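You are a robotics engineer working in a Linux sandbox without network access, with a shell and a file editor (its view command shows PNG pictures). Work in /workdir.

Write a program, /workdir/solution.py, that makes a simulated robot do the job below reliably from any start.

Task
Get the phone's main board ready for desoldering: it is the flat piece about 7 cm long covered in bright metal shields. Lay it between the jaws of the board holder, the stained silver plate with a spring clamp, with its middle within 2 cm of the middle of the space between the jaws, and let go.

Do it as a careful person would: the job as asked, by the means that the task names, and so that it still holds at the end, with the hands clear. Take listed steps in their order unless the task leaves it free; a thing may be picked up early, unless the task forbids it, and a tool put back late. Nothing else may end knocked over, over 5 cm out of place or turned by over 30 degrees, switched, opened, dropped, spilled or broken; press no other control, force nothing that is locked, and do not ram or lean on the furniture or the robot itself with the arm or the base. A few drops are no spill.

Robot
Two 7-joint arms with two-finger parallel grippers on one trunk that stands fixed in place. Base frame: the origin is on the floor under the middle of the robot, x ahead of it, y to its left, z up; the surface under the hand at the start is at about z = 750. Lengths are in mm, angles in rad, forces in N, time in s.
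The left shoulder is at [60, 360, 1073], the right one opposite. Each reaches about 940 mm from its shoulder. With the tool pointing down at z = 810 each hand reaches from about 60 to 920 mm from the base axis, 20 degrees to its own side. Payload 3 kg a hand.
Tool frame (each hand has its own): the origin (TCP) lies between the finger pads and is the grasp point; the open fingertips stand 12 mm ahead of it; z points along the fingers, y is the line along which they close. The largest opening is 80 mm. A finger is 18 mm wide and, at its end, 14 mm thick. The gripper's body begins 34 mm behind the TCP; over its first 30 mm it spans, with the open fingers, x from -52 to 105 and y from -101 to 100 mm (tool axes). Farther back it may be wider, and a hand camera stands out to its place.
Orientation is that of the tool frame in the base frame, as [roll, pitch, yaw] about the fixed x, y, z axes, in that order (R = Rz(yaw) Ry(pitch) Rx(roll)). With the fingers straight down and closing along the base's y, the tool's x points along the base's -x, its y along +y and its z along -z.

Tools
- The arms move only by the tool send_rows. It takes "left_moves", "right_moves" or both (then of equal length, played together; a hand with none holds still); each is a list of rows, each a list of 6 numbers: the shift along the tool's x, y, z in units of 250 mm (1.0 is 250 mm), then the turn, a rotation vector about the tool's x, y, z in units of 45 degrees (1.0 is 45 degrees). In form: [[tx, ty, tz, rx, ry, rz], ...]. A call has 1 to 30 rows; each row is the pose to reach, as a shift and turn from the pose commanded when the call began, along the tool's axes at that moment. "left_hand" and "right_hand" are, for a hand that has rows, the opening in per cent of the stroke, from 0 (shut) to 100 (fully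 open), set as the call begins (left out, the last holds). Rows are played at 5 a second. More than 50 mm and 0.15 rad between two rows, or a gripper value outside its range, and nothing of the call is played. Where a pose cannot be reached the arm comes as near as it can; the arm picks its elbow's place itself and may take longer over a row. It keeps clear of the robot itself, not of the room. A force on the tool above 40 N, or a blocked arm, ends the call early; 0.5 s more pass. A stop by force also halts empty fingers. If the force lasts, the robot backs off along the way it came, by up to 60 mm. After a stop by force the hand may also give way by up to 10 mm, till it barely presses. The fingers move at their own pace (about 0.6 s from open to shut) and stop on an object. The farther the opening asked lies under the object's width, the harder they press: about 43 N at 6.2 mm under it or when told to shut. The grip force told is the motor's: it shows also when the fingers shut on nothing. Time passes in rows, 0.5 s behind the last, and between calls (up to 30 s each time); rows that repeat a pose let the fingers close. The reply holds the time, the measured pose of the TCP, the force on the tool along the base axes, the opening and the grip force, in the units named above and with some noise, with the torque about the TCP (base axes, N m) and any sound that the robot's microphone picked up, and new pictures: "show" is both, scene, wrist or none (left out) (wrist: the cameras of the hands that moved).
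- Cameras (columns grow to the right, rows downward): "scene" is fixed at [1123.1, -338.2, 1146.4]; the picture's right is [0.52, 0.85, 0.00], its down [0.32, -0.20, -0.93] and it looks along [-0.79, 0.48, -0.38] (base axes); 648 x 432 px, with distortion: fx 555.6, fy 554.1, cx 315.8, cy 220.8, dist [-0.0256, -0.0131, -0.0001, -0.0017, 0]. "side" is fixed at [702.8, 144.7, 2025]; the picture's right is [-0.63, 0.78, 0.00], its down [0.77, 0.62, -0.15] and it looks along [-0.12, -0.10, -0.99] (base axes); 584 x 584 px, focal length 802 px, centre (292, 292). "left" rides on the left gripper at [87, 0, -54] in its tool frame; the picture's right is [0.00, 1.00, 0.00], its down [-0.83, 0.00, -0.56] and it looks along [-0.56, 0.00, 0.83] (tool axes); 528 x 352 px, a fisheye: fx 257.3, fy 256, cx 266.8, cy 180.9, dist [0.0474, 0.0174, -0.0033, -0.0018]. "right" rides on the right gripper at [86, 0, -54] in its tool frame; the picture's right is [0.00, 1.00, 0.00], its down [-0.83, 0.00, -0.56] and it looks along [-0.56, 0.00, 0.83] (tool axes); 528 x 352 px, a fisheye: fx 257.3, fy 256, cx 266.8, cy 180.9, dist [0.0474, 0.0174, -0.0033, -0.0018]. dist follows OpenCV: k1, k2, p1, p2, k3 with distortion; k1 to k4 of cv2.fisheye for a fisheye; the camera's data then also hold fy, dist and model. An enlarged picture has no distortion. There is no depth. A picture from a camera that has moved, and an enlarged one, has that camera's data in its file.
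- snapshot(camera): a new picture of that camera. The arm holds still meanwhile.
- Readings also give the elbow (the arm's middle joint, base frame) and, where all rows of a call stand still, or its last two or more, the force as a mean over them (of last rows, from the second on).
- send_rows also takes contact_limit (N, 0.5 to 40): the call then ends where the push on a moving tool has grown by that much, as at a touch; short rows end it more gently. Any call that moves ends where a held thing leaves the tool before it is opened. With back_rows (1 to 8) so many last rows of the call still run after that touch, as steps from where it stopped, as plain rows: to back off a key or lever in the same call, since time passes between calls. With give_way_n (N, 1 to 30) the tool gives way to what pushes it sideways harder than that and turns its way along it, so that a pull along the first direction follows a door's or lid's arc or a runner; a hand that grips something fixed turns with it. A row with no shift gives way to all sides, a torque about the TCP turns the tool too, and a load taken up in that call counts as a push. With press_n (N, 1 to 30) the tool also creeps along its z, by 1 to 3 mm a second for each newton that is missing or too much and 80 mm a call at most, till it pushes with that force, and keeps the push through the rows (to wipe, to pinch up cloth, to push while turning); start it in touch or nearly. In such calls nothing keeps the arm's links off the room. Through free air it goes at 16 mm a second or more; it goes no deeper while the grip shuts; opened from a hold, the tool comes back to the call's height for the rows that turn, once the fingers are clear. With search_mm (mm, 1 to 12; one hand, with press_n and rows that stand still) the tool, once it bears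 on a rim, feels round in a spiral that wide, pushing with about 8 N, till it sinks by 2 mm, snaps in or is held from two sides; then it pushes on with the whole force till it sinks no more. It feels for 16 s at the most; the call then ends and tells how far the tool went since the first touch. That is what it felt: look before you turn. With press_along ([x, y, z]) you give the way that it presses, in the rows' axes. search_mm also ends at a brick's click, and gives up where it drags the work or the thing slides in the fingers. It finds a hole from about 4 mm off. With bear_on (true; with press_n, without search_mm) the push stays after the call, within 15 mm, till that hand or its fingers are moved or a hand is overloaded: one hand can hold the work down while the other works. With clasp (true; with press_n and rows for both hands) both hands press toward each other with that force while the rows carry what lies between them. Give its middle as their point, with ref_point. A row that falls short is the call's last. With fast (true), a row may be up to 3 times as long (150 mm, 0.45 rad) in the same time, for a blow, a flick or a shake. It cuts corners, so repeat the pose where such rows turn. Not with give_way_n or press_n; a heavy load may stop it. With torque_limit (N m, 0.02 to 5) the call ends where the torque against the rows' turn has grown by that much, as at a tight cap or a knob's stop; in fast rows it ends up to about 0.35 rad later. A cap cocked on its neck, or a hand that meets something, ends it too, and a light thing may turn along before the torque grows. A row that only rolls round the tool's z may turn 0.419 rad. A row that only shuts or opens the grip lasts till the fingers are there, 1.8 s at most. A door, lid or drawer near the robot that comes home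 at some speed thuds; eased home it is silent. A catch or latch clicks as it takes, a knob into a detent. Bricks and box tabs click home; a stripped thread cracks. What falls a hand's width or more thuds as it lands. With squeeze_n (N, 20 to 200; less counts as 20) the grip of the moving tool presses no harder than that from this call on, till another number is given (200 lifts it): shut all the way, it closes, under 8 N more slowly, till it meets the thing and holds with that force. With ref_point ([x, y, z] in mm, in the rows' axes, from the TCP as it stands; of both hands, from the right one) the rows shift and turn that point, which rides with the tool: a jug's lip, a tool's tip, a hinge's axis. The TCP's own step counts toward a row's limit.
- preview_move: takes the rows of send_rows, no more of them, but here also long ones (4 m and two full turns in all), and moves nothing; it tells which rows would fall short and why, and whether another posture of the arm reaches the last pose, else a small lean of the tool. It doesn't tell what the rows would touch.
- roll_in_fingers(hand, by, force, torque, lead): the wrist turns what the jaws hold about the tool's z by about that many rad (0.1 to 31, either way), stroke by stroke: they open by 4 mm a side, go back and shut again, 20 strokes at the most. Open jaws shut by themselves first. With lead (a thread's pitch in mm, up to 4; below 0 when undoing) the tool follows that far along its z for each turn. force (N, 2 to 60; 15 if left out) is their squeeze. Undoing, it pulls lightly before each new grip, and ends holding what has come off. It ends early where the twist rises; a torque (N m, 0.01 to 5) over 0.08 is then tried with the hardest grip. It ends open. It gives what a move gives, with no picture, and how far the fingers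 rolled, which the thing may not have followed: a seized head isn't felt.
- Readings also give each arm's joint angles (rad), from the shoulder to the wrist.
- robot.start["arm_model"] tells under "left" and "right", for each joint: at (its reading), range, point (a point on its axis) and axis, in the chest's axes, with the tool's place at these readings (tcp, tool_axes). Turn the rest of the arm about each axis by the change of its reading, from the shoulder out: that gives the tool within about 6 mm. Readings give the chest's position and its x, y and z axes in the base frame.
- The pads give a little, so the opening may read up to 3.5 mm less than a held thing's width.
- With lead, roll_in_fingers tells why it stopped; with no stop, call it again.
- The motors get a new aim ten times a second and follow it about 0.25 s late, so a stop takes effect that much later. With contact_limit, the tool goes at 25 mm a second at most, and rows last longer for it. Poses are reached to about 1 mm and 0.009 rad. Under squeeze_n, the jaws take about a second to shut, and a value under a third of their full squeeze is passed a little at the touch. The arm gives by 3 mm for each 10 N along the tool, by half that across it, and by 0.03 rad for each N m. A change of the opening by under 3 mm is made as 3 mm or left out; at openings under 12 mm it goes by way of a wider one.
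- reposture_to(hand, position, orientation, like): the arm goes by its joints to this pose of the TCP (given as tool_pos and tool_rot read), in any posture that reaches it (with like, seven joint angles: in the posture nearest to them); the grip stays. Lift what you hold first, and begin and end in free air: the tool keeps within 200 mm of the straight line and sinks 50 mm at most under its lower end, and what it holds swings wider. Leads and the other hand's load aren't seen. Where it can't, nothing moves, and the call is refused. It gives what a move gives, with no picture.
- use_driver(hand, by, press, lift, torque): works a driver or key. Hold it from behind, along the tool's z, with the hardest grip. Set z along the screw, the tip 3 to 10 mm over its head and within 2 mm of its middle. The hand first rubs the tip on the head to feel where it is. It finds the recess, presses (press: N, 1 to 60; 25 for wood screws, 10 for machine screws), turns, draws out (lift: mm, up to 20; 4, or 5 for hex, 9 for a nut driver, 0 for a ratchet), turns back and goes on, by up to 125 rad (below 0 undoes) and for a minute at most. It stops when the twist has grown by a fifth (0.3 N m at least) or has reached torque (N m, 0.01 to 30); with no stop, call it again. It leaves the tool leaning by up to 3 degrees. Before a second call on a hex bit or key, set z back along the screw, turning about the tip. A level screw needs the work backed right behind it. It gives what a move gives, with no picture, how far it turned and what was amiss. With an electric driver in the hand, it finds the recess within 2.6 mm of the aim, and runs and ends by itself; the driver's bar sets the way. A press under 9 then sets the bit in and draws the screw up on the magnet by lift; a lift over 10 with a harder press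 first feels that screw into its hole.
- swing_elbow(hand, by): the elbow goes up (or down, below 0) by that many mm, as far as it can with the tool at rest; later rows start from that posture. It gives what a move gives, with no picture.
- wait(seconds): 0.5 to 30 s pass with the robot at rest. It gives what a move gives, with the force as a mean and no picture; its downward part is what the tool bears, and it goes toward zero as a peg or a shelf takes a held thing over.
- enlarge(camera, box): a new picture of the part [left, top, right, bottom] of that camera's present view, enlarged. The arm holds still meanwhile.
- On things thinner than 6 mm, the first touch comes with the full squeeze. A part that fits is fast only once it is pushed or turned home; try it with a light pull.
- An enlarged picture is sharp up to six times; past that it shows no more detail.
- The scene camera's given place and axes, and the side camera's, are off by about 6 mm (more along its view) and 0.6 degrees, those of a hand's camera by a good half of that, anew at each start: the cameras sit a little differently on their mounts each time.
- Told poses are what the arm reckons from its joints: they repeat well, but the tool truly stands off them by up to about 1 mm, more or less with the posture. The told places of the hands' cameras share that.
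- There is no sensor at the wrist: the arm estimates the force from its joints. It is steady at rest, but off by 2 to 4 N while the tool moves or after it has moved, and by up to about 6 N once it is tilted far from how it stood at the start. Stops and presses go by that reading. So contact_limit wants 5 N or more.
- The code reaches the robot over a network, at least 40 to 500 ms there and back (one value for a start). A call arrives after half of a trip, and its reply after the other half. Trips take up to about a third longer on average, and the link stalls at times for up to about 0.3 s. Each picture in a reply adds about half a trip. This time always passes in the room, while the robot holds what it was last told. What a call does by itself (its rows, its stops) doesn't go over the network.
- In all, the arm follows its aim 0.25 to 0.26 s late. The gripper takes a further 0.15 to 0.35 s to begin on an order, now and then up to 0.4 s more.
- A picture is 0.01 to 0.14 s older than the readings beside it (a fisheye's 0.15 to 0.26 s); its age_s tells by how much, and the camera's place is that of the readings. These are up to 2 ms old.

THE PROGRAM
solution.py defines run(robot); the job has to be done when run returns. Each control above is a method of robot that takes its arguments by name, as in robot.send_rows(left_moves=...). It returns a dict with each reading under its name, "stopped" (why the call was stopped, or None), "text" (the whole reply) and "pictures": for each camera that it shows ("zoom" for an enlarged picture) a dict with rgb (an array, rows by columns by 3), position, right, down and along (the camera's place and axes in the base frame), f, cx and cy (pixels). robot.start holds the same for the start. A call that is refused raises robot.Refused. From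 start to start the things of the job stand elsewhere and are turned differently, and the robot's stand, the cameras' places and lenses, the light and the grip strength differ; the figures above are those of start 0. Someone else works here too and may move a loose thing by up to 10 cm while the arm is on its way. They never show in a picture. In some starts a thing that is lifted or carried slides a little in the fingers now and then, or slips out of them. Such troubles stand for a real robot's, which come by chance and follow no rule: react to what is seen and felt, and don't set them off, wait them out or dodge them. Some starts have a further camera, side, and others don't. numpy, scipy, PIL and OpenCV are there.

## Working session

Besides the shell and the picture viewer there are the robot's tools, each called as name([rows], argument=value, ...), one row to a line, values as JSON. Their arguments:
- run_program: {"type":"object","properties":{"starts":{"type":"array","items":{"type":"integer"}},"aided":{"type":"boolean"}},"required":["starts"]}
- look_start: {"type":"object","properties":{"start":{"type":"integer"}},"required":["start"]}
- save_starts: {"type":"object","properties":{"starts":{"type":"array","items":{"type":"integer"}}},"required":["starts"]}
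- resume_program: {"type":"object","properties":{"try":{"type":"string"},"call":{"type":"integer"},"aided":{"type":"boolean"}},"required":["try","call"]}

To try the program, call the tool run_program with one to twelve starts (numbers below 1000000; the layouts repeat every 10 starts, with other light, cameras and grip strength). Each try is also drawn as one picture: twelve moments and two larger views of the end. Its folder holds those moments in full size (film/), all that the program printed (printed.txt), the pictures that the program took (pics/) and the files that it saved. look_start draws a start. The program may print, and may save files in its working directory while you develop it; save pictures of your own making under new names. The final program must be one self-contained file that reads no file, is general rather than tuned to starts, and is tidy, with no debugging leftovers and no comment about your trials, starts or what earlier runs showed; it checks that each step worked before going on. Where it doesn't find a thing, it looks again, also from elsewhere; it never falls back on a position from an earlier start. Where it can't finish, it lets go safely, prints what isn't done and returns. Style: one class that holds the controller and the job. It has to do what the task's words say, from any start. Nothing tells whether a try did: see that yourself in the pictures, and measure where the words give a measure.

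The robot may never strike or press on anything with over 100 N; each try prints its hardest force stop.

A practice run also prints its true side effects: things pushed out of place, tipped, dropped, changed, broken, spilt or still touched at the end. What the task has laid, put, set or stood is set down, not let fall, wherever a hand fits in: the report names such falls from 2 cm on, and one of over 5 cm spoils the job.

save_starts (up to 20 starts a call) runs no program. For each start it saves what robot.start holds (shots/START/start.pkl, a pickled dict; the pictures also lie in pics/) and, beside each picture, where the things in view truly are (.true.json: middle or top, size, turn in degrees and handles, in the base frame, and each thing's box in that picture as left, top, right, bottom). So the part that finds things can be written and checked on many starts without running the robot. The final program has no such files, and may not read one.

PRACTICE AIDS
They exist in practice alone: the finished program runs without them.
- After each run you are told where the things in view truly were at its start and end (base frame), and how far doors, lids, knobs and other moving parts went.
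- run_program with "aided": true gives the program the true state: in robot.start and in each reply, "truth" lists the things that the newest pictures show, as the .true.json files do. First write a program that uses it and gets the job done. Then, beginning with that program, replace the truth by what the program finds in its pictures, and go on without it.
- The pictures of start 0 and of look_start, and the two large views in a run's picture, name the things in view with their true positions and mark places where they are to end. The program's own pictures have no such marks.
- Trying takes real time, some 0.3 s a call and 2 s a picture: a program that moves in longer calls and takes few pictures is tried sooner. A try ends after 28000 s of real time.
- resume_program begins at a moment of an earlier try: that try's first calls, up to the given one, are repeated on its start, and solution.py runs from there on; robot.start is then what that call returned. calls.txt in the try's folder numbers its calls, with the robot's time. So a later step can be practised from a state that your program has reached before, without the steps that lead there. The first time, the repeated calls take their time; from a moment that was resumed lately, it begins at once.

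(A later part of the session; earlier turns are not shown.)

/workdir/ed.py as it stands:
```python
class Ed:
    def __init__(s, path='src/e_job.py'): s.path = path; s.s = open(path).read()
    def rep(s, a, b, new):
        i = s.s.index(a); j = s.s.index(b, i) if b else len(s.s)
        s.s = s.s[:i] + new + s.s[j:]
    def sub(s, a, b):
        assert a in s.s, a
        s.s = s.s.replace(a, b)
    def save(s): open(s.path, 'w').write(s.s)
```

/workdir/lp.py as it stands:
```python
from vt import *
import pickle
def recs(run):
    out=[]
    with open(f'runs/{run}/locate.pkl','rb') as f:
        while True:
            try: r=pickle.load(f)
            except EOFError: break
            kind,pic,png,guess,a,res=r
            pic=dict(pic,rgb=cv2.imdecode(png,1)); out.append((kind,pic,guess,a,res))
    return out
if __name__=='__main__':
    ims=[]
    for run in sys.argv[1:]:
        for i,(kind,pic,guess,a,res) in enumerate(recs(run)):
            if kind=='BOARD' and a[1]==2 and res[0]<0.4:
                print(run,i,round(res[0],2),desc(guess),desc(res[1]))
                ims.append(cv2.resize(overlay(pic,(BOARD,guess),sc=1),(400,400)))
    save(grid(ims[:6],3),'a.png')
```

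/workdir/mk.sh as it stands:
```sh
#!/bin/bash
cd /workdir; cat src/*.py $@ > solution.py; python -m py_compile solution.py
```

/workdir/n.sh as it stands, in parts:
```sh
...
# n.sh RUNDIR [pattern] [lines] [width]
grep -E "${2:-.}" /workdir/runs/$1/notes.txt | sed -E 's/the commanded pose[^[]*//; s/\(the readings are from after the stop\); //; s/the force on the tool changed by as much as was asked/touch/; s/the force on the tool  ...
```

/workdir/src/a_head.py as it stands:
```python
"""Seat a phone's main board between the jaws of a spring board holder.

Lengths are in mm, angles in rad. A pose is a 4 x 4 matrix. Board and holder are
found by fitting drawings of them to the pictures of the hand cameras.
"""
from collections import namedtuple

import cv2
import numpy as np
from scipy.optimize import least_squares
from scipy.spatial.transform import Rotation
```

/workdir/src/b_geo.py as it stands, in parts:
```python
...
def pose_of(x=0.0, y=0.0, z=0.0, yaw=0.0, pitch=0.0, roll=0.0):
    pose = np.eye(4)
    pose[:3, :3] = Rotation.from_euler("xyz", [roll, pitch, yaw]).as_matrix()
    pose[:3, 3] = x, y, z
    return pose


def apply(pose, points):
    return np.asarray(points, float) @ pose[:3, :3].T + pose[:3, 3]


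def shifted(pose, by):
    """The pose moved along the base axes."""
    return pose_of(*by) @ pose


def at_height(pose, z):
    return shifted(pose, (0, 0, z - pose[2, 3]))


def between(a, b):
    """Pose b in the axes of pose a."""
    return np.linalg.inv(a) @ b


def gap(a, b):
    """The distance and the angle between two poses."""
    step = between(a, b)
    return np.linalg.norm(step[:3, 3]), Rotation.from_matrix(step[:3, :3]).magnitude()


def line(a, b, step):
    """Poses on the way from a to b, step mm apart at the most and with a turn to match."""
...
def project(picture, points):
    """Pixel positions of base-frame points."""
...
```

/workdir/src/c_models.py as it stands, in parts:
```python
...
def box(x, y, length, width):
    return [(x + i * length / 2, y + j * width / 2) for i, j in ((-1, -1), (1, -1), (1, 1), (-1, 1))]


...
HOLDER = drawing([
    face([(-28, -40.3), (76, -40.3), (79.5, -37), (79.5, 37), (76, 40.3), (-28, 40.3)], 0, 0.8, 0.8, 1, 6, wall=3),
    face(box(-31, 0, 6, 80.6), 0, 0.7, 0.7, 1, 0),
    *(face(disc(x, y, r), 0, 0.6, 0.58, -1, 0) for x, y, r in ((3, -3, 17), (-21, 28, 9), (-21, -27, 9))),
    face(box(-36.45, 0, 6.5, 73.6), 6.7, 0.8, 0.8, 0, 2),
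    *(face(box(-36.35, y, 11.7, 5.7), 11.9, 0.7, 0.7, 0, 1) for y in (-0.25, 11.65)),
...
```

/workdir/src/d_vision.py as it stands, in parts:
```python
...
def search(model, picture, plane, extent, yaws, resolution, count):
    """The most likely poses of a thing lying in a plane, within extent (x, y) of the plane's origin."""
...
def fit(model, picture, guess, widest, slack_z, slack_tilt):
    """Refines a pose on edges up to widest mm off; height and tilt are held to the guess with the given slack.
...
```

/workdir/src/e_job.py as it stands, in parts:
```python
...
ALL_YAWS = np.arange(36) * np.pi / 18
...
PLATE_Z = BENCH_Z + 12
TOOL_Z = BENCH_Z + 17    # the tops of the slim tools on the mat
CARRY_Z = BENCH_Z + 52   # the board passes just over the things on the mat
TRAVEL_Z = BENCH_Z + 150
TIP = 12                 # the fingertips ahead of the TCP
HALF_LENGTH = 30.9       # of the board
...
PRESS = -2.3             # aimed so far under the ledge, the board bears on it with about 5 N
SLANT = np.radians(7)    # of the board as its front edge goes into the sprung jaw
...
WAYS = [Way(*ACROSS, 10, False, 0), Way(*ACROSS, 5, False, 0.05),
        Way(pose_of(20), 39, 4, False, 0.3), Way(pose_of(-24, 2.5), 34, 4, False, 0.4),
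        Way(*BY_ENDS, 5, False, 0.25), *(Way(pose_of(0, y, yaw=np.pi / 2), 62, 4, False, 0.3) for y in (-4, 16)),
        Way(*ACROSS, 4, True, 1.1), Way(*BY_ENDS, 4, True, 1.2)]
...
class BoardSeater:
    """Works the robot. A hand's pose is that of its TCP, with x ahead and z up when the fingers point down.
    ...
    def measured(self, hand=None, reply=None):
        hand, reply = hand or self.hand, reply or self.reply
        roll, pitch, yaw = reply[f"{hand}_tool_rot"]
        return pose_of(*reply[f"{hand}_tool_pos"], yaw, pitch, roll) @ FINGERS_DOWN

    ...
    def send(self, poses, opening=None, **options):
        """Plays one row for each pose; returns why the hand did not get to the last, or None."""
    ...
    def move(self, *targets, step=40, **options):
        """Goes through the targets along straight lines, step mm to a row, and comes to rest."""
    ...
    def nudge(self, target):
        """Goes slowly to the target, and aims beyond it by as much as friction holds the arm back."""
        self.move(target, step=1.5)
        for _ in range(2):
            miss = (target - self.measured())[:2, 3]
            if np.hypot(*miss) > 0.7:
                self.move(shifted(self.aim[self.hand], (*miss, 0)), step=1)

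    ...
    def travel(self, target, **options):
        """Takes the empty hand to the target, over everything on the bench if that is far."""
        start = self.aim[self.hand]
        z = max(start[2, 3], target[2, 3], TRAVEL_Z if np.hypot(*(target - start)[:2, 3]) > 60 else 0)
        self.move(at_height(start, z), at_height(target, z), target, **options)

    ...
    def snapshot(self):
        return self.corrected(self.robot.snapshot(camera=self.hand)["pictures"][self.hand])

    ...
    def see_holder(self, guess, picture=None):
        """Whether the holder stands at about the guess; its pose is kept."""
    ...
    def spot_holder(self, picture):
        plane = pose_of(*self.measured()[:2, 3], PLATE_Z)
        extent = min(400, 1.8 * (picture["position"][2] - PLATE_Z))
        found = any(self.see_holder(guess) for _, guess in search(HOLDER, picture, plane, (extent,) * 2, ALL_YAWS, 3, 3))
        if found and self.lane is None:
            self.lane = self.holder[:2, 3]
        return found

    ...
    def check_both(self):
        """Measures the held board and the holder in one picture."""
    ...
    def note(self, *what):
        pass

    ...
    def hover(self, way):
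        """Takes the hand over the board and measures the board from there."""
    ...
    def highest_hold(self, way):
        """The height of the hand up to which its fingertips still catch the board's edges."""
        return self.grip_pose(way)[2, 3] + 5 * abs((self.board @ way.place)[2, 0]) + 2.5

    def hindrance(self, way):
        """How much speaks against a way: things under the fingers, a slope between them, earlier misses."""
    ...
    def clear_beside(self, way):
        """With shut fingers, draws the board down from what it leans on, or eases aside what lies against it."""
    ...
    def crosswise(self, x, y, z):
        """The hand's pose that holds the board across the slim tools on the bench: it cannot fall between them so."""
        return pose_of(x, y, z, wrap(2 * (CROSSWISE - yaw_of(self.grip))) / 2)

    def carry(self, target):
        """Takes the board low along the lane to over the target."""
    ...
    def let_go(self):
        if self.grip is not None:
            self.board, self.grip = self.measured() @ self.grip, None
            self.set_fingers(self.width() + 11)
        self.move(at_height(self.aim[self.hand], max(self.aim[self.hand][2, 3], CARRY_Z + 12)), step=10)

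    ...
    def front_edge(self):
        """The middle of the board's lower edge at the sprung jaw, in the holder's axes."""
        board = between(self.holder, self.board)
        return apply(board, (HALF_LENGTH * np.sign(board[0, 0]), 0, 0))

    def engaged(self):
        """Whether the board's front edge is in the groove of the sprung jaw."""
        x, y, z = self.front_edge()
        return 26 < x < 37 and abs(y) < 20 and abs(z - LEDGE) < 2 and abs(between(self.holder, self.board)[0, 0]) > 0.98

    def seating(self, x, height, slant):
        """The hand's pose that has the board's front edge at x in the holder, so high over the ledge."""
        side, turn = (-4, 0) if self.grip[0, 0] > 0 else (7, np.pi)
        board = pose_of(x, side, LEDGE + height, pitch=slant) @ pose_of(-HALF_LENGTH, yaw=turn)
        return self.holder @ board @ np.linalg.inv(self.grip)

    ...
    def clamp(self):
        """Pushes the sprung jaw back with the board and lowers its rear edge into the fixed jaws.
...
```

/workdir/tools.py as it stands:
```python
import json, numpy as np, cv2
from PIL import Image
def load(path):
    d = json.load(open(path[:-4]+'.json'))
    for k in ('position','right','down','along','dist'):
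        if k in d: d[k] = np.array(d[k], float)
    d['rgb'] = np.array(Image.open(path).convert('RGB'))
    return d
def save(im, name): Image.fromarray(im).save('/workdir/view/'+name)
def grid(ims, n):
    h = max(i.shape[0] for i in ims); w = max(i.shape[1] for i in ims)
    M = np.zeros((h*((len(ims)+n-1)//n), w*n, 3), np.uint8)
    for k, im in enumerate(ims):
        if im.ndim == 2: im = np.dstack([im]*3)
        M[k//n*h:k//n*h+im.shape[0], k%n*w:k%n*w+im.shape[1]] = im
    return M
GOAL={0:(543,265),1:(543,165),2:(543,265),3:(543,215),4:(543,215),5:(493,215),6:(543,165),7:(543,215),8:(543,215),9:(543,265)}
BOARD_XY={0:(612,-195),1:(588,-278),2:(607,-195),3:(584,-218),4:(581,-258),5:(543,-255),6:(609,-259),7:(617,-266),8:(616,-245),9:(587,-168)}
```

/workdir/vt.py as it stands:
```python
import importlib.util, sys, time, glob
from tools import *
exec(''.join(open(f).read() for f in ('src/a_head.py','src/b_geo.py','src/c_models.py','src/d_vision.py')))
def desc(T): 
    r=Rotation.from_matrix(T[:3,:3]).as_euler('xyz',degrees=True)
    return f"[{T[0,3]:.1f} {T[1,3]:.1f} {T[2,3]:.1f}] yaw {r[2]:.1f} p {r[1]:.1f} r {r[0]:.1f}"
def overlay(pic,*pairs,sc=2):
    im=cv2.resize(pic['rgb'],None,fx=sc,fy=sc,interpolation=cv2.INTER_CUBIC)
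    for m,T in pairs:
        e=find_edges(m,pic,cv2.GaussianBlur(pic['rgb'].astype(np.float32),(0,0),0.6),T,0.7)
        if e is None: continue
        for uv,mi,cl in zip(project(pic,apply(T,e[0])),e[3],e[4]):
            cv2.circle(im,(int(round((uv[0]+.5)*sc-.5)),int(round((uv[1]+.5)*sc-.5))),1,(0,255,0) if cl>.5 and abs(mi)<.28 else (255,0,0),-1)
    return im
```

```bash
cd /workdir && cat > s.sh <<'E'
#!/bin/bash
# compact story of a run
grep -E "${2:-DROP|FAIL|width|costs|way|seated|sight|40 N|its limit}" /workdir/runs/$1/notes.txt | grep -v "FAIL attempt dropped" | sed -E 's/ H\[.*//; s/ jaw.*//; s/\.[0-9]+//g; s/ +/ /g; s/FAIL attempt //; s/a finger has come down on something/HIGH/; s/the fingers have not closed on the board.s edges/MISS/; s/stopped in //; s/\((left|right) hand\): //; s/the held thing left the tool.*/LEFT/; s/^[0-9]+ [lr] (way|HIGH|MISS|width)/\1/; s/(width [0-9]+) \[[^]]*\].*/\1/; s/costs \[[^]]*\] //; s/^([0-9]+) [lr] /\1 /; s/STOP.*its limit/LIMIT/' | awk '{ if ($0 ~ /^(way|HIGH|MISS|width)/) printf " %s", $0; else printf "\n%s", $0 } END {print ""}' | sed -E 's/ +/ /g' | cut -c1-${3:-110}
E
for s in 7 3 5 9; do echo == $s; ./s.sh 021_start$s; done
```

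```text
== 7

29 sight 6 
29 [614 -267 753 y0 p0 r-0] way 4 
39 STOP row 11 the force on the tool changed by as much as was asked; the commanded pose now lies on the row's
56 STOP row 13 the force on the tool changed by as much as was asked; the commanded pose now lies on the row's
66 [587 -205 752 y-40 p0 r-0] way 0 
74 STOP row 10 the force on the tool changed by as much as was asked; the commanded pose now lies on the row's
81 row 2 LEFT
90 [584 -208 752 y-39 p0 r-0] way 4 width 60
125 [586 -205 753 y-39 p0 r-0] way 0 width 38
148 DROP 1 -196 
158 [539 -31 770 y-40 p-0 r0] way 0 width 25
189 [586 -205 752 y-39 p0 r-0] way 0 
201 LIMIT at 40 N (the readings are from after the stop); the commanded pose is now the measured one [589 -206
212 DROP 2 -159 
222 [545 21 760 y-16 p-3 r-15] way 5 HIGH 
238 [545 21 759 y-16 p-3 r-15] way 4 HIGH 
255 [545 21 760 y-16 p-3 r-15] way 6 HIGH 
271 [545 21 759 y-16 p-4 r-15] way 3 HIGH 
284 [544 23 759 y-17 p-3 r-14] way 0 HIGH 
295 [544 23 759 y-17 p-3 r-14] way 2 HIGH 
307 [544 23 759 y-17 p-3 r-14] way 7 HIGH 
337 [546 43 756 y-16 p-2 r-5] way 4 HIGH 
354 [546 43 755 y-16 p-2 r-5] way 6 HIGH 
372 [546 43 756 y-16 p-2 r-5] way 5 HIGH 
390 [546 43 755 y-16 p-2 r-5] way 3 HIGH 
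403 [546 43 756 y-16 p-2 r-5] way 0 HIGH 
415 [546 43 756 y-16 p-2 r-5] way 8 
449 STOP row 8 the force on the tool changed by as much as was asked; the commanded pose now lies on the row's
459 [543 46 754 y-17 p-3 r-0] way 2 
465 STOP row 5 the force on the tool changed by as much as was asked; the commanded pose now lies on the row's
473 [542 46 754 y-18 p-3 r-0] way 7 width 38
518 DROP 3 -210 
528 [536 -80 757 y-48 p-6 r5] way 0 HIGH 
542 [536 -80 757 y-48 p-6 r5] way 5 HIGH 
560 [536 -81 757 y-48 p-6 r5] way 4 HIGH 
578 [536 -80 757 y-48 p-5 r5] way 2 HIGH 
593 [536 -81 757 y-48 p-6 r5] way 6 HIGH 
610 [535 -80 757 y-48 p-6 r5] way 3 HIGH 
622 [535 -80 757 y-48 p-5 r5] way 7 
645 the board has moved 
651 [532 -79 757 y-19 p-6 r2] way 2 width 25
683 [571 -193 752 y-39 p0 r-0] way 0 width 38
698 row 3 LEFT
707 [569 -195 752 y-38 p0 r-0] way 4 width 60
743 [586 -206 752 y-40 p0 r-0] way 0 width 38
787 seated [-0 -4 7 y0 p0 r-0] B[545, 211, 773] y-64 t1 [772, 775]
== 3

31 sight 1 
31 [583 -220 752 y-0 p0 r0] way 0 width 38
58 DROP 1 -121 
68 [532 66 760 y-47 p12 r-3] way 3 
73 the arm fell short 
80 [532 66 759 y-47 p12 r-3] way 0 HIGH 
95 [533 65 760 y-47 p12 r-3] way 2 HIGH 
112 [533 65 759 y-47 p12 r-3] way 3 width 32
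156 [553 -183 752 y140 p-0 r-0] way 0 
169 LIMIT at 40 N (the readings are from after the stop); the commanded pose is now the measured one [550 -183
181 DROP 2 -152 
192 [543 15 761 y149 p6 r17] way 6 
201 STOP row 4 the force on the tool changed by as much as was asked; the commanded pose now lies on the row's
212 [543 15 761 y149 p6 r17] way 4 HIGH 
230 [543 16 761 y149 p6 r17] way 5 HIGH 
248 [543 15 761 y149 p6 r17] way 2 
267 STOP the arm fell short [527 27 774 y-30 p-0 r1] [-4, 1, 18] 19 None width 19 MISS 
281 FAIL recover the arm fell short 
286 [542 15 760 y157 p3 r18] way 6 HIGH 
306 [542 15 760 y157 p3 r18] way 4 HIGH 
325 [542 15 760 y157 p3 r18] way 5 HIGH 
343 [542 15 760 y157 p3 r18] way 6 HIGH 
363 [542 15 760 y157 p3 r18] way 4 HIGH 
381 [542 15 760 y157 p3 r18] way 8 
407 STOP row 8 the force on the tool changed by as much as was asked; the commanded pose now lies on the row's
418 [543 33 757 y167 p7 r2] way 3 HIGH 
433 [543 34 757 y167 p7 r2] way 1 HIGH 
446 [543 34 757 y167 p7 r2] way 2 HIGH 
462 [543 34 757 y167 p7 r2] way 7 HIGH 
503 [542 34 754 y-178 p2 r-0] way 1 HIGH 
518 [542 34 754 y-178 p2 r-0] way 6 width 60
563 [577 -188 752 y140 p-0 r-0] way 0 width 38
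587 DROP 3 -194 
601 [544 -9 765 y114 p22 r8] way 0 HIGH 
617 [544 -9 765 y114 p22 r8] way 3 width 32
659 [582 -218 752 y-42 p0 r-0] way 0 width 38
707 seated [-0 -3 7 y0 p0 r-0] B[545, 212, 773] y-64 t0 [772, 775]
== 5

13 the board has moved 
32 sight -3 
32 [618 -223 752 y-11 p0 r-0] way 0 width 38
55 DROP 1 -208 
76 [473 -46 765 y-66 p18 r14] way 0 HIGH 
88 [473 -46 764 y-67 p14 r17] way 6 HIGH 
106 [473 -46 764 y-67 p14 r17] way 3 HIGH 
118 [473 -46 764 y-66 p14 r17] way 4 HIGH 
136 [472 -46 764 y-66 p15 r17] way 5 HIGH 
152 [473 -46 764 y-66 p14 r17] way 7 width 37
193 DROP 2 -102 
207 [486 98 760 y127 p13 r1] way 3 width 32
246 [553 -224 753 y-40 p0 r-0] way 0 width 38
268 DROP 3 -94 
283 [487 56 759 y-49 p9 r-2] way 3 width 32
320 [521 -190 753 y139 p-0 r-0] way 0 width 38
338 row 4 LEFT
347 [506 -185 752 y146 p-0 r-0] way 0 width 38
391 seated [0 6 7 y-180 p-0 r-0] B[491, 222, 773] y116 t0 [772, 775]
== 9

36 sight -3 
36 [585 -171 753 y0 p0 r0] way 0 width 38
59 DROP 1 -109 
71 [533 112 760 y-48 p12 r-3] way 3 width 32
106 [588 -163 753 y-40 p0 r-0] way 0 width 38
128 DROP 2 -144 
137 [537 74 760 y-25 p-3 r-16] way 5 HIGH 
154 [536 74 760 y-26 p-3 r-16] way 4 HIGH 
176 [537 74 760 y-26 p-3 r-16] way 6 HIGH 
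194 [536 74 760 y-26 p-3 r-16] way 5 HIGH 
213 [536 74 760 y-25 p-3 r-16] way 7 
234 STOP row 8 the force on the tool changed by as much as was asked; the commanded pose now lies on the row's
242 [541 92 757 y-19 p0 r-12] way 4 
249 STOP row 8 the force on the tool changed by as much as was asked; the commanded pose now lies on the row's
259 [541 92 757 y-19 p0 r-12] way 6 HIGH 
275 [541 92 757 y-19 p0 r-12] way 5 
284 STOP row 4 the force on the tool changed by as much as was asked; the commanded pose now lies on the row's
293 [541 92 757 y-19 p0 r-12] way 0 HIGH 
305 [541 92 757 y-18 p0 r-10] way 2 
310 STOP row 7 the force on the tool changed by as much as was asked; the commanded pose now lies on the row's
317 [541 92 756 y-17 p0 r-10] way 3 
322 STOP row 8 the force on the tool changed by as much as was asked; the commanded pose now lies on the row's
329 [541 92 756 y-17 p0 r-10] way 8 HIGH 
363 [548 108 753 y-12 p0 r-1] way 0 HIGH 
377 [548 108 753 y-13 p0 r-1] way 7 
407 STOP row 9 the force on the tool changed by as much as was asked; the commanded pose now lies on the row's
421 DROP 3 -196 
431 [531 70 760 y-0 p0 r-21] way 5 width 61
468 [568 -146 753 y140 p-0 r-0] way 0 width 38
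511 seated [2 7 6 y179 p3 r0] B[541, 272, 772] y115 t4 [768, 775]
514 [539 271 770 y-154 p3 r-0] way 0 width 38
541 seated [2 6 6 y-179 p2 r-0] B[540, 271, 772] y116 t3 [769, 775]
544 [538 271 771 y-154 p2 r-0] way 4 HIGH 
557 seated [2 7 6 y-180 p2 r-0] B[540, 271, 772] y116 t3 [769, 775]
562 [538 271 771 y-154 p2 r-1] way 2 width 38
577 the holder is not where it was 
599 the board holder is not to be seen 
616 the board holder is not to be seen 
632 the board holder is not to be seen 
648 the board holder is not to be seen 
664 the board holder is not to be seen 
680 the board holder is not to be seen 
696 the board holder is not to be seen 
712 the board holder is not to be seen 
728 the board holder is not to be seen 
744 the board holder is not to be seen 
760 the board holder is not to be seen 
776 the board holder is not to be seen 
792 the board holder is not to be seen 
808 the board holder is not to be seen 
824 the board holder is not to be seen 
840 the board holder is not to be seen 
856 the board holder is not to be seen 
872 the board holder is not to be seen 
```

```bash
cd /workdir && grep costs runs/021_start7/notes.txt | head -4 | cut -c1-110; awk '$1>185 && $1<208' runs/021_start7/notes.txt > /tmp/n.txt; sed -E 's/the commanded pose[^[]*//; s/ H\[.*//' /tmp/n.txt | cut -c1-200; echo; awk '$1>478 && $1<600' runs/021_start9/notes.txt | sed -E 's/the commanded pose[^[]*//; s/stopped in //; s/the force on the tool changed by as much as was asked/touch/; s/\(left hand\)//' | cut -c1-170
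```

```text
29.0 r costs [10 10 13 13  2  3  3 13 12] [614.0 -267.8 753.0 y0.1 p0.2 r-0.2] 
66.4 r costs [ 0  0  3  4  2  3  3 11 12] [587.9 -205.3 752.7 y-40.0 p0.1 r-0.3] 
90.0 r costs [10 10  3  4  2  3  3 11 12] [584.5 -208.9 752.9 y-39.2 p0.1 r-0.4] 
125.8 r costs [ 0  0  3  4  2  3  3 11 12] [586.2 -205.1 753.0 y-39.8 p0.1 r-0.2] 
187.4 r see_board 0.82 [587.0 -205.5 752.7 y-39.7 p0.1 r-0.4]  B[589.0, -207.0, 754.0] y-130.0 t0 [753.0, 756.0]
189.7 r see_board 0.79 [586.9 -205.5 752.8 y-39.7 p0.1 r-0.3]  B[589.0, -207.0, 754.0] y-130.0 t0 [753.0, 756.0]
189.7 r costs [ 0  0  3  4  2  3  3 11 12] [586.9 -205.5 752.8 y-39.7 p0.1 r-0.3] 
189.7 r way 0 
197.0 r STOP stopped in row 10 (right hand): the force on the tool changed by as much as was asked; [589.1 -206.8 765.4 y-39.9 p0.0 r-0.1] [0.9, 0.8, 2.6] 59.00 None 
201.0 r STOP stopped in row 1 (right hand): the force on the tool passed its limit at 40 N (the readings are from after the stop); [589.8 -206.7 765.5 y-39.8 p0.1 r0.0] [0.6, -0.5, 1.3] 44.40 None 
203.5 r width 38.30 [589.3 -206.9 765.4 y-39.7 p0.1 r0.0]  B[590.0, -208.0, 755.0] y-129.0 t1 [753.0, 757.0]
203.5 r grip 0.73 [-1.9 -0.1 -12.5 y0.9 p-0.3 r-0.9]  B[590.0, -208.0, 755.0] y-129.0 t1 [753.0, 757.0]
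206.6 r grip 0.81 [-1.4 -0.0 -12.8 y0.9 p-0.2 r-1.0]  B[590.0, -208.0, 795.0] y-129.0 t1 [793.0, 797.0]

481.9 l width 38.50 [565.9 -145.0 766.0 y-39.3 p0.1 r0.1]  B[568.0, -147.0, 755.0] y51.0 t1 [753.0, 756.0]
481.9 l grip 0.76 [2.8 0.6 -13.0 y-178.9 p-0.5 r0.4]  B[568.0, -147.0, 755.0] y51.0 t1 [753.0, 756.0]
484.6 l grip 0.80 [2.8 -0.0 -12.7 y-178.9 p-0.5 r0.4]  B[568.0, -147.0, 795.0] y51.0 t1 [793.0, 797.0]
490.1 l grip 0.79 [2.2 -0.1 -13.1 y-178.9 p-0.1 r0.5]  B[530.0, 265.0, 793.0] y115.0 t7 [788.0, 799.0] H[560.0, 273.0, 769.0] y-64.0 jaw -3.0
490.1 l see_holder 0.60 [542.1 264.9 764.3 y25.9 p0.3 r0.2] 
490.1 l both [-12.0 5.9 27.4 y179.7 p-6.8 r0.3] [18.7  5.8 23.8] 
493.0 l grip 0.79 [2.3 -0.2 -12.8 y-178.9 p-0.2 r0.4]  B[533.0, 268.0, 783.0] y115.0 t7 [778.0, 789.0] H[560.0, 273.0, 769.0] y-64.0 jaw -3.0
493.0 l see_holder 0.64 [542.3 264.9 764.2 y25.9 p0.2 r0.2] 
493.0 l both [-8.2 6.7 17.3 y179.7 p-7.0 r0.2] [22.4  6.5 13.6] 
499.7 l lag [0.5 -0.3 0.1 y-0.3 p-0.2 r-0.1]  B[539.0, 271.0, 776.0] y115.0 t4 [772.0, 780.0] H[560.0, 273.0, 769.0] y-64.0 jaw -2.2
503.0 l lag [1.1 -0.5 -0.7 y-0.3 p-0.1 r-0.1]  B[543.0, 273.0, 775.0] y115.0 t3 [772.0, 778.0] H[560.0, 273.0, 769.0] y-64.0 jaw 2.5
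503.0 l grip 0.81 [1.9 0.2 -11.8 y-178.8 p3.3 r0.2]  B[543.0, 273.0, 775.0] y115.0 t3 [772.0, 778.0] H[560.0, 273.0, 769.0] y-64.0 jaw 2.5
503.0 l see_holder 0.68 [542.3 265.0 764.5 y25.9 p0.3 r0.3] 
503.0 l both [2.7 7.0 9.1 y179.7 p-3.2 r0.0] [33.5  6.9  7.4] 
507.1 l lag [1.4 0.2 -0.9 y-0.2 p-0.2 r-0.2]  B[541.0, 272.0, 772.0] y115.0 t4 [768.0, 775.0] H[558.0, 272.0, 769.0] y-64.0 jaw 2.9
511.7 l see_board 0.85 [540.0 271.8 770.5 y-154.3 p3.0 r-0.2]  B[541.0, 272.0, 772.0] y115.0 t4 [768.0, 775.0] H[558.0, 272.0, 769.0] y-64.0 jaw 2.9
511.7 l see_holder 0.83 [540.5 264.1 764.5 y25.8 p0.3 r0.2] 
511.7 l seated [2.9 7.1 6.0 y179.9 p3.3 r0.0]  B[541.0, 272.0, 772.0] y115.0 t4 [768.0, 775.0] H[558.0, 272.0, 769.0] y-64.0 jaw 2.9
514.6 l see_board 0.85 [539.7 271.8 770.6 y-154.2 p3.1 r-0.3]  B[541.0, 272.0, 772.0] y115.0 t4 [768.0, 775.0] H[558.0, 272.0, 769.0] y-64.0 jaw 2.9
514.6 l costs [ 2  2  5  6  4  5  5 14 15] [539.7 271.8 770.6 y-154.2 p3.1 r-0.3] 
514.6 l way 0 
524.6 l width 38.50 [538.5 270.9 777.9 y25.6 p-0.2 r-0.3]  B[541.0, 272.0, 772.0] y115.0 t4 [768.0, 775.0] H[558.0, 272.0, 769.0] y-64.0 jaw 2.9
524.6 l grip 0.77 [2.5 -0.0 -8.0 y-179.8 p3.6 r-0.0]  B[541.0, 272.0, 772.0] y115.0 t4 [768.0, 775.0] H[558.0, 272.0, 769.0] y-64.0 jaw 2.9
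530.3 l lag [0.5 -0.3 1.3 y-0.2 p-0.2 r-0.3]  B[540.0, 271.0, 775.0] y115.0 t3 [772.0, 778.0] H[558.0, 272.0, 769.0] y-64.0 jaw 0.9
530.3 l grip 0.79 [2.4 -0.1 -7.9 y-179.7 p4.3 r-0.2]  B[540.0, 271.0, 775.0] y115.0 t3 [772.0, 778.0] H[558.0, 272.0, 769.0] y-64.0 jaw 0.9
530.3 l see_holder 0.70 [540.8 264.0 764.3 y25.8 p0.3 r0.3] 
530.3 l both [1.2 7.0 9.2 y180.0 p-3.1 r0.1] [32.1  7.   7.6] 
532.7 l lag [0.6 -0.2 0.4 y-0.0 p-0.6 r-0.3]  B[541.0, 272.0, 774.0] y116.0 t0 [772.0, 775.0] H[559.0, 272.0, 769.0] y-64.0 jaw 2.7
532.7 l grip 0.80 [1.9 0.0 -7.2 y-179.5 p8.0 r-0.9]  B[541.0, 272.0, 774.0] y116.0 t0 [772.0, 775.0] H[559.0, 272.0, 769.0] y-64.0 jaw 2.7
532.7 l see_holder 0.69 [540.7 264.1 764.6 y25.8 p0.3 r0.3] 
532.7 l both [2.9 6.8 7.6 y-179.8 p0.2 r-0.4] [33.8  6.9  7.7] 
536.7 l lag [2.1 0.0 0.1 y0.1 p-0.1 r-0.1]  B[540.0, 271.0, 772.0] y116.0 t3 [769.0, 775.0] H[558.0, 272.0, 769.0] y-64.0 jaw 2.9
541.7 l see_board 0.86 [539.0 271.2 771.1 y-154.1 p2.2 r-1.1]  B[540.0, 271.0, 772.0] y116.0 t3 [769.0, 775.0] H[558.0, 272.0, 769.0] y-64.0 jaw 2.9
541.7 l see_holder 0.81 [539.5 263.9 764.6 y25.9 p0.3 r0.2] 
541.7 l seated [2.8 6.8 6.5 y-179.9 p2.5 r-0.9]  B[540.0, 271.0, 772.0] y116.0 t3 [769.0, 775.0] H[558.0, 272.0, 769.0] y-64.0 jaw 2.9
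544.8 l see_board 0.85 [538.9 271.1 771.3 y-154.1 p2.2 r-0.8]  B[540.0, 271.0, 772.0] y116.0 t3 [769.0, 775.0] H[558.0, 272.0, 769.0] y-64.0 jaw 2.9
544.8 l costs [12 12  5  6  4  5  5 13 14] [538.9 271.1 771.3 y-154.1 p2.2 r-0.8] 
544.8 l way 4 
552.8 l STOP row 2 : touch; [542.9 266.1 788.7 y-63.9 p-0.1 r-0.2] [1.1, -2.1, 1.4] 71.80 None 
555.5 l FAIL attempt a finger has come down on something 
557.2 l see_board 0.81 [539.9 272.1 771.1 y-154.0 p2.7 r-1.1]  B[540.0, 271.0, 772.0] y116.0 t3 [769.0, 775.0] H[558.0, 272.0, 769.0] y-64.0 jaw 2.9
557.2 l see_holder 0.71 [540.4 264.5 764.4 y25.9 p-0.2 r0.3] 
557.2 l seated [2.9 7.0 6.7 y-180.0 p2.5 r-0.9]  B[540.0, 271.0, 772.0] y116.0 t3 [769.0, 775.0] H[558.0, 272.0, 769.0] y-64.0 jaw 2.9
562.8 l see_board 0.85 [538.8 271.0 771.2 y-154.1 p2.1 r-1.0]  B[540.0, 271.0, 772.0] y116.0 t3 [769.0, 775.0] H[558.0, 272.0, 769.0] y-64.0 jaw 2.9
562.8 l costs [12 12  5  6 14  5  5 13 14] [538.8 271.0 771.2 y-154.1 p2.1 r-1.0] 
562.8 l way 2 
573.0 l width 38.50 [520.2 262.1 779.1 y25.5 p-0.3 r0.2]  B[540.0, 271.0, 772.0] y115.0 t3 [769.0, 775.0] H[558.0, 272.0, 769.0] y-64.0 jaw 2.9
573.0 l grip 0.74 [21.3 0.2 -8.7 y-179.8 p2.3 r-0.9]  B[540.0, 271.0, 772.0] y115.0 t3 [769.0, 775.0] H[558.0, 272.0, 769.0] y-64.0 jaw 2.9
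577.3 l lag [-1.7 -0.2 0.4 y-0.2 p-0.5 r-0.2]  B[540.0, 271.0, 774.0] y115.0 t1 [772.0, 776.0] H[559.0, 273.0, 769.0] y-65.0 jaw 1.8
577.3 l grip 0.76 [21.4 0.1 -8.2 y-179.9 p2.8 r-0.8]  B[540.0, 271.0, 774.0] y115.0 t1 [772.0, 776.0] H[559.0, 273.0, 769.0] y-65.0 jaw 1.8
577.3 l see_holder 0.29 [540.6 258.9 766.3 y29.6 p0.8 r1.8] 
577.3 l FAIL attempt the holder is not where it was 
581.5 l STOP row 2 : touch; [521.0 262.8 781.4 y25.4 p3.9 r-0.8] [-0.1, -2.1, 1.0] 38.50 None 
589.6 l see_holder 0.07 [346.1 316.7 759.5 y120.5 p0.0 r-0.0] 
589.6 l see_holder 0.04 [630.8 -331.9 764.2 y-39.7 p-0.0 r0.0] 
589.6 l see_holder 0.00 [352.7 337.2 765.0 y130.0 p0.0 r0.0] 
594.2 l see_holder 0.06 [749.1 267.2 764.9 y-97.1 p0.0 r-0.0] 
594.2 l see_holder 0.04 [294.9 69.4 764.1 y135.0 p-0.0 r-0.0] 
594.2 l see_holder 0.09 [407.7 -12.3 777.8 y-167.9 p-0.1 r0.0] 
599.7 l see_holder 0.09 [328.7 435.8 766.5 y-79.4 p0.1 r-0.1] 
599.7 l see_holder 0.10 [237.3 353.8 755.1 y107.7 p0.0 r0.0] 
599.7 l see_holder 0.09 [327.7 -80.8 764.2 y-63.3 p0.0 r-0.0] 
599.7 l FAIL attempt the board holder is not to be seen 
```

```bash
cd /workdir && python - <<'E'
from vt import *
fs=sorted(glob.glob('runs/021_start9/pics/*_left.png'))[-3:]
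ims=[]
for f in fs:
    p=load(f); im=p['rgb'].copy()
    uv=project(p,apply(pose_of(541,264,765,0.45),[(x,y,0) for x,y in box(20,0,120,80)]))
    cv2.polylines(im,[uv.astype(np.int32)],True,(255,0,0),1); ims.append(im); print(f,p['position'])
from lp import recs
r=[x for x in recs('021_start9') if x[0]=='HOLDER' and 0.25<x[4][0]<0.33][0]
ims.append(cv2.resize(overlay(r[1],(HOLDER,r[2]),sc=1),(528,352)))
save(grid(ims,2),'a.png')
E
```

```text
runs/021_start9/pics/625_left.png [ 364.3   40.5 1003.5]
runs/021_start9/pics/630_left.png [ 445.2 -141.4 1003. ]
runs/021_start9/pics/635_left.png [ 318.2   94.4 1004.3]
```

View /workdir/view/a.png

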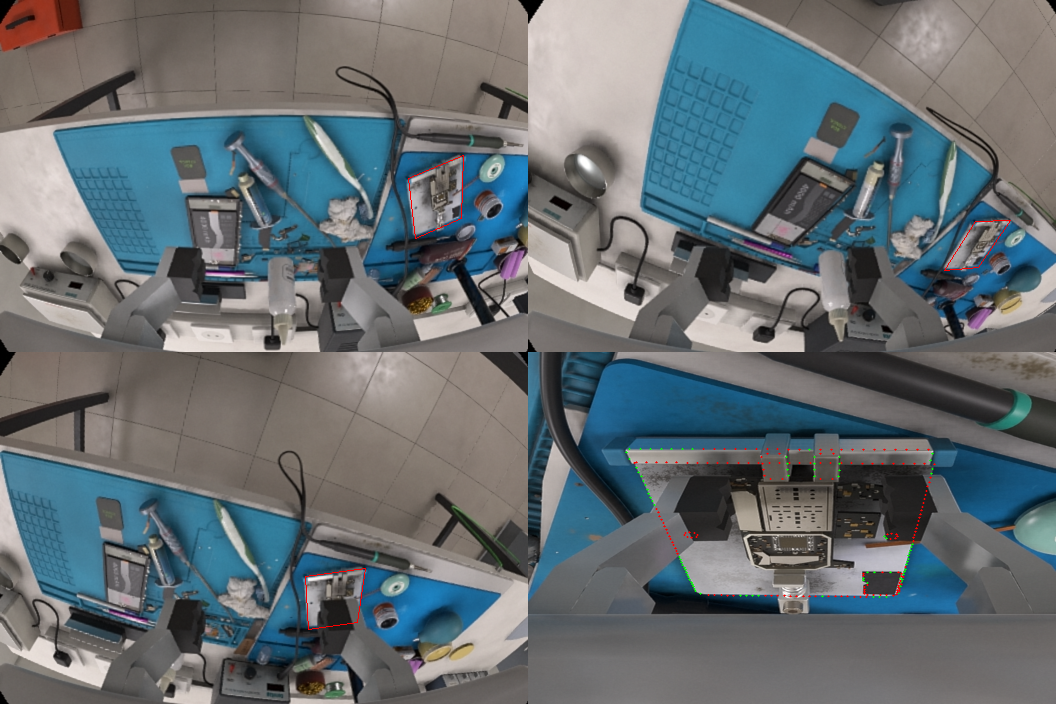

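```bash
cd /workdir && cat > /tmp/e3.py <<'E'
from ed import Ed
e = Ed()
e.sub('''    fits = [fit(model, picture, pose, widest, slack_z, slack_tilt) for widest in (4, 2)]
''', '''    fits = [fit(model, picture, start, widest, slack_z, slack_tilt) for start, widest in ((pose, 4), (pose, 2), (guess, 2))]
''')
e.sub("ATTEMPTS = 30", "ATTEMPTS = 40")
e.sub('''# the room left beside each edge, whether that room has to be made first, and what speaks against it.
Way = namedtuple("Way", "place width room cleared drawback")''', '''# the room left beside each edge, whether it only serves to make that room, and what speaks against it.
Way = namedtuple("Way", "place width room clears drawback")''')
e.sub("self.measured()[2, 3] + 0.1))", "self.measured()[2, 3] + 0.25))")
e.sub('''        self.holder = None
        self.done = False
''', '''        self.holder = None
        self.holder_seen = False
        self.done = False
''')
e.sub('''        if quality > 0.35:
            self.holder = pose
        return quality > 0.35
''', '''        self.holder_seen = quality > 0.35
        if self.holder_seen:
            self.holder = pose
        return self.holder_seen
''')
e.rep('    def spot_holder', '    def find_board', '''    def spot_holder(self):
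        plane = pose_of(*self.measured()[:2, 3], PLATE_Z)
        if self.holder is not None and self.see_holder(self.holder):
            return True
        picture = self.snapshot()
        extent = min(400, 1.8 * (picture["position"][2] - PLATE_Z))
        found = any(self.see_holder(guess) for _, guess in search(HOLDER, picture, plane, (extent,) * 2, ALL_YAWS, 3, 4))
        if found and self.lane is None:
            self.lane = self.holder[:2, 3]
        return found

    def find_holder(self):
        """Looks over the place where the holder was last, then from farther off."""
        views = [pose_of(450, 40, 950), pose_of(520, -100, 950, 0.5), pose_of(400, 120, 950, 0.3)]
        if self.holder is not None:
            views.insert(0, pose_of(self.lane[0] - 20, self.lane[1] - 60, TRAVEL_Z))
        for view in views:
            self.travel(view)
            if self.spot_holder():
                return
        raise RuntimeError("the board holder is not to be seen")

''')
e.sub('''            self.holder = None
            raise RuntimeError("the holder is not where it was")''', '''            raise RuntimeError("the holder is not where it was")''')
e.sub('''            if self.holder is None:
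                self.spot_holder(self.snapshot())''', '''            if not self.holder_seen:
                self.spot_holder()''')
e.sub('''        if self.holder is None:
            self.find_holder()''', '''        if not self.holder_seen:
            self.find_holder()''')
e.rep('        if way.cleared:\n            cost = 0.2', '    def touch_board', '''        if way.clears:
            cost = 0.2 * covered
        else:
            among_things = np.clip((TOOL_Z + TIP - self.highest_hold(way)) / 10, 0.2, 1) if self.tried else 0.2
            cost = among_things * np.interp(covered, (0, 0.25, 1), (0, 0.8, 1)) + 8 * max(0, abs(middle[2, 1]) - 0.1)
        misses = [pose for tried, pose in self.tried if tried.place is way.place and tried.clears == way.clears]
        return way.drawback + cost + sum(1 if np.less(gap(pose, self.board), (6, 0.1)).all() else 0.3 for pose in misses)

    def choose_way(self, may_clear):
        x, y, z = between(self.holder, self.board)[:3, 3]
        on_holder = -45 < x < 80 and abs(y) < 42 and z > -4
        ways = WAYS[:2] if self.engaged() else [way for way in WAYS if not way.clears or may_clear and not on_holder]
        way = min(ways, key=self.hindrance)
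        self.note("costs", np.array([self.hindrance(way) * 10 for way in WAYS]).astype(int), self.board)
        self.note("way", [w is way for w in WAYS].index(True))
        self.tried.append((way, self.board))
        return way

''')
e.sub('''step=3, contact_limit=20)
        self.hover(way)
''', '''step=3, contact_limit=20)
        self.tried = [(tried, pose) for tried, pose in self.tried if tried.clears]
        self.hover(WAYS[0])
''')
e.sub('''        way = self.choose_way()
        if way.cleared:
            self.clear_beside(way)
''', '''        way = self.choose_way(may_clear=True)
        if way.clears:
            self.clear_beside(way)
            way = self.choose_way(may_clear=False)
''')
e.rep('    def clamp(self):', '    def seated', '''    def clamp(self):
        """Pushes the sprung jaw back with the board, till its rear edge is over the fixed jaws' ledge, and lowers that.

        The board bears down on the sprung jaw meanwhile, so that the holder does not slide away.
        """
        press = PRESS
        for _ in range(4):
            board = between(self.holder, self.measured() @ self.grip)
            slant = np.clip(-board[2, 0] * np.sign(board[0, 0]), 0.08, SLANT)
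            self.nudge(self.seating(OVER_LEDGE, press, slant))
            self.note("lag", between(self.aim[self.hand], self.measured()))
            self.check_both()
            if not self.engaged():
                raise RuntimeError("the board's edge is not in the sprung jaw")
            if abs(self.front_edge()[0] - OVER_LEDGE) < 0.6:
                break
            if self.front_edge()[0] < OVER_LEDGE:
                press += 0.3 * PRESS
        lead = (*(self.aim[self.hand] - self.measured())[:2, 3], 0)
        self.move(shifted(self.seating(OVER_LEDGE, PRESS, 0.03), lead), self.seating(HALF_LENGTH, PRESS / 1.5, -0.007), step=1)
        self.note("lag", between(self.aim[self.hand], self.measured()))
        self.let_go()

''')
e.sub("PRESS = -2.3 ", "OVER_LEDGE = 32.4        # with its front edge there, the board's rear edge comes down on the fixed jaws' ledge\nPRESS = -2.3 ")
e.save()
E
PYTHONPATH=. python /tmp/e3.py && grep -n "cleared" src/e_job.py; cat > x5.py <<'E'


import random
N_DROPS = 3
_enter0, _clamp0, _both0 = BoardSeater.enter, BoardSeater.clamp, BoardSeater.check_both
def _drop(self, tag):
    self.send([self.aim[self.hand]] * 3, opening=60)
    self.send([self.aim[self.hand]] * 2, opening=0) if tag == 'air' else None
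    self.note('DROP', self.n, tag)
    raise RuntimeError('dropped')
def _enter(self):
    self.n = getattr(self, 'n', 0) + 1
    if self.n == 1: self.rng = random.Random(int(self.robot.start['pictures']['right']['rgb'].sum()))
    if self.n > N_DROPS: return _enter0(self)
    r = self.rng
    target = at_height(self.seating(22, 0, SLANT), CARRY_Z)
    if self.n == 1:
        a = self.crosswise(self.lane[0], self.lane[1] - 100, CARRY_Z)
        self.carry(a)
        l = line(a, target, 45); k = r.randrange(len(l) // 3, len(l) - 2)
        self.send(l[:k]); self.send(l[k:], opening=60)
        _drop(self, 'air')
    self.carry(target)
    self.check_both()
    if self.n == 2: _drop(self, 'air')
    self.move(self.seating(22, 16, SLANT), self.seating(22, r.uniform(2, 7), SLANT), step=4)
    _drop(self, 'low')
BoardSeater.enter = _enter
_fb = BoardSeater.find_board
def _find(self):
    try: _fb(self)
    except RuntimeError:
        self.lost = getattr(self, 'lost', 0) + 1
        if self.lost > 1: raise SystemExit
        raise
BoardSeater.find_board = _find
E
./mk.sh dev.py x5.py
```

```text
(no output)
```

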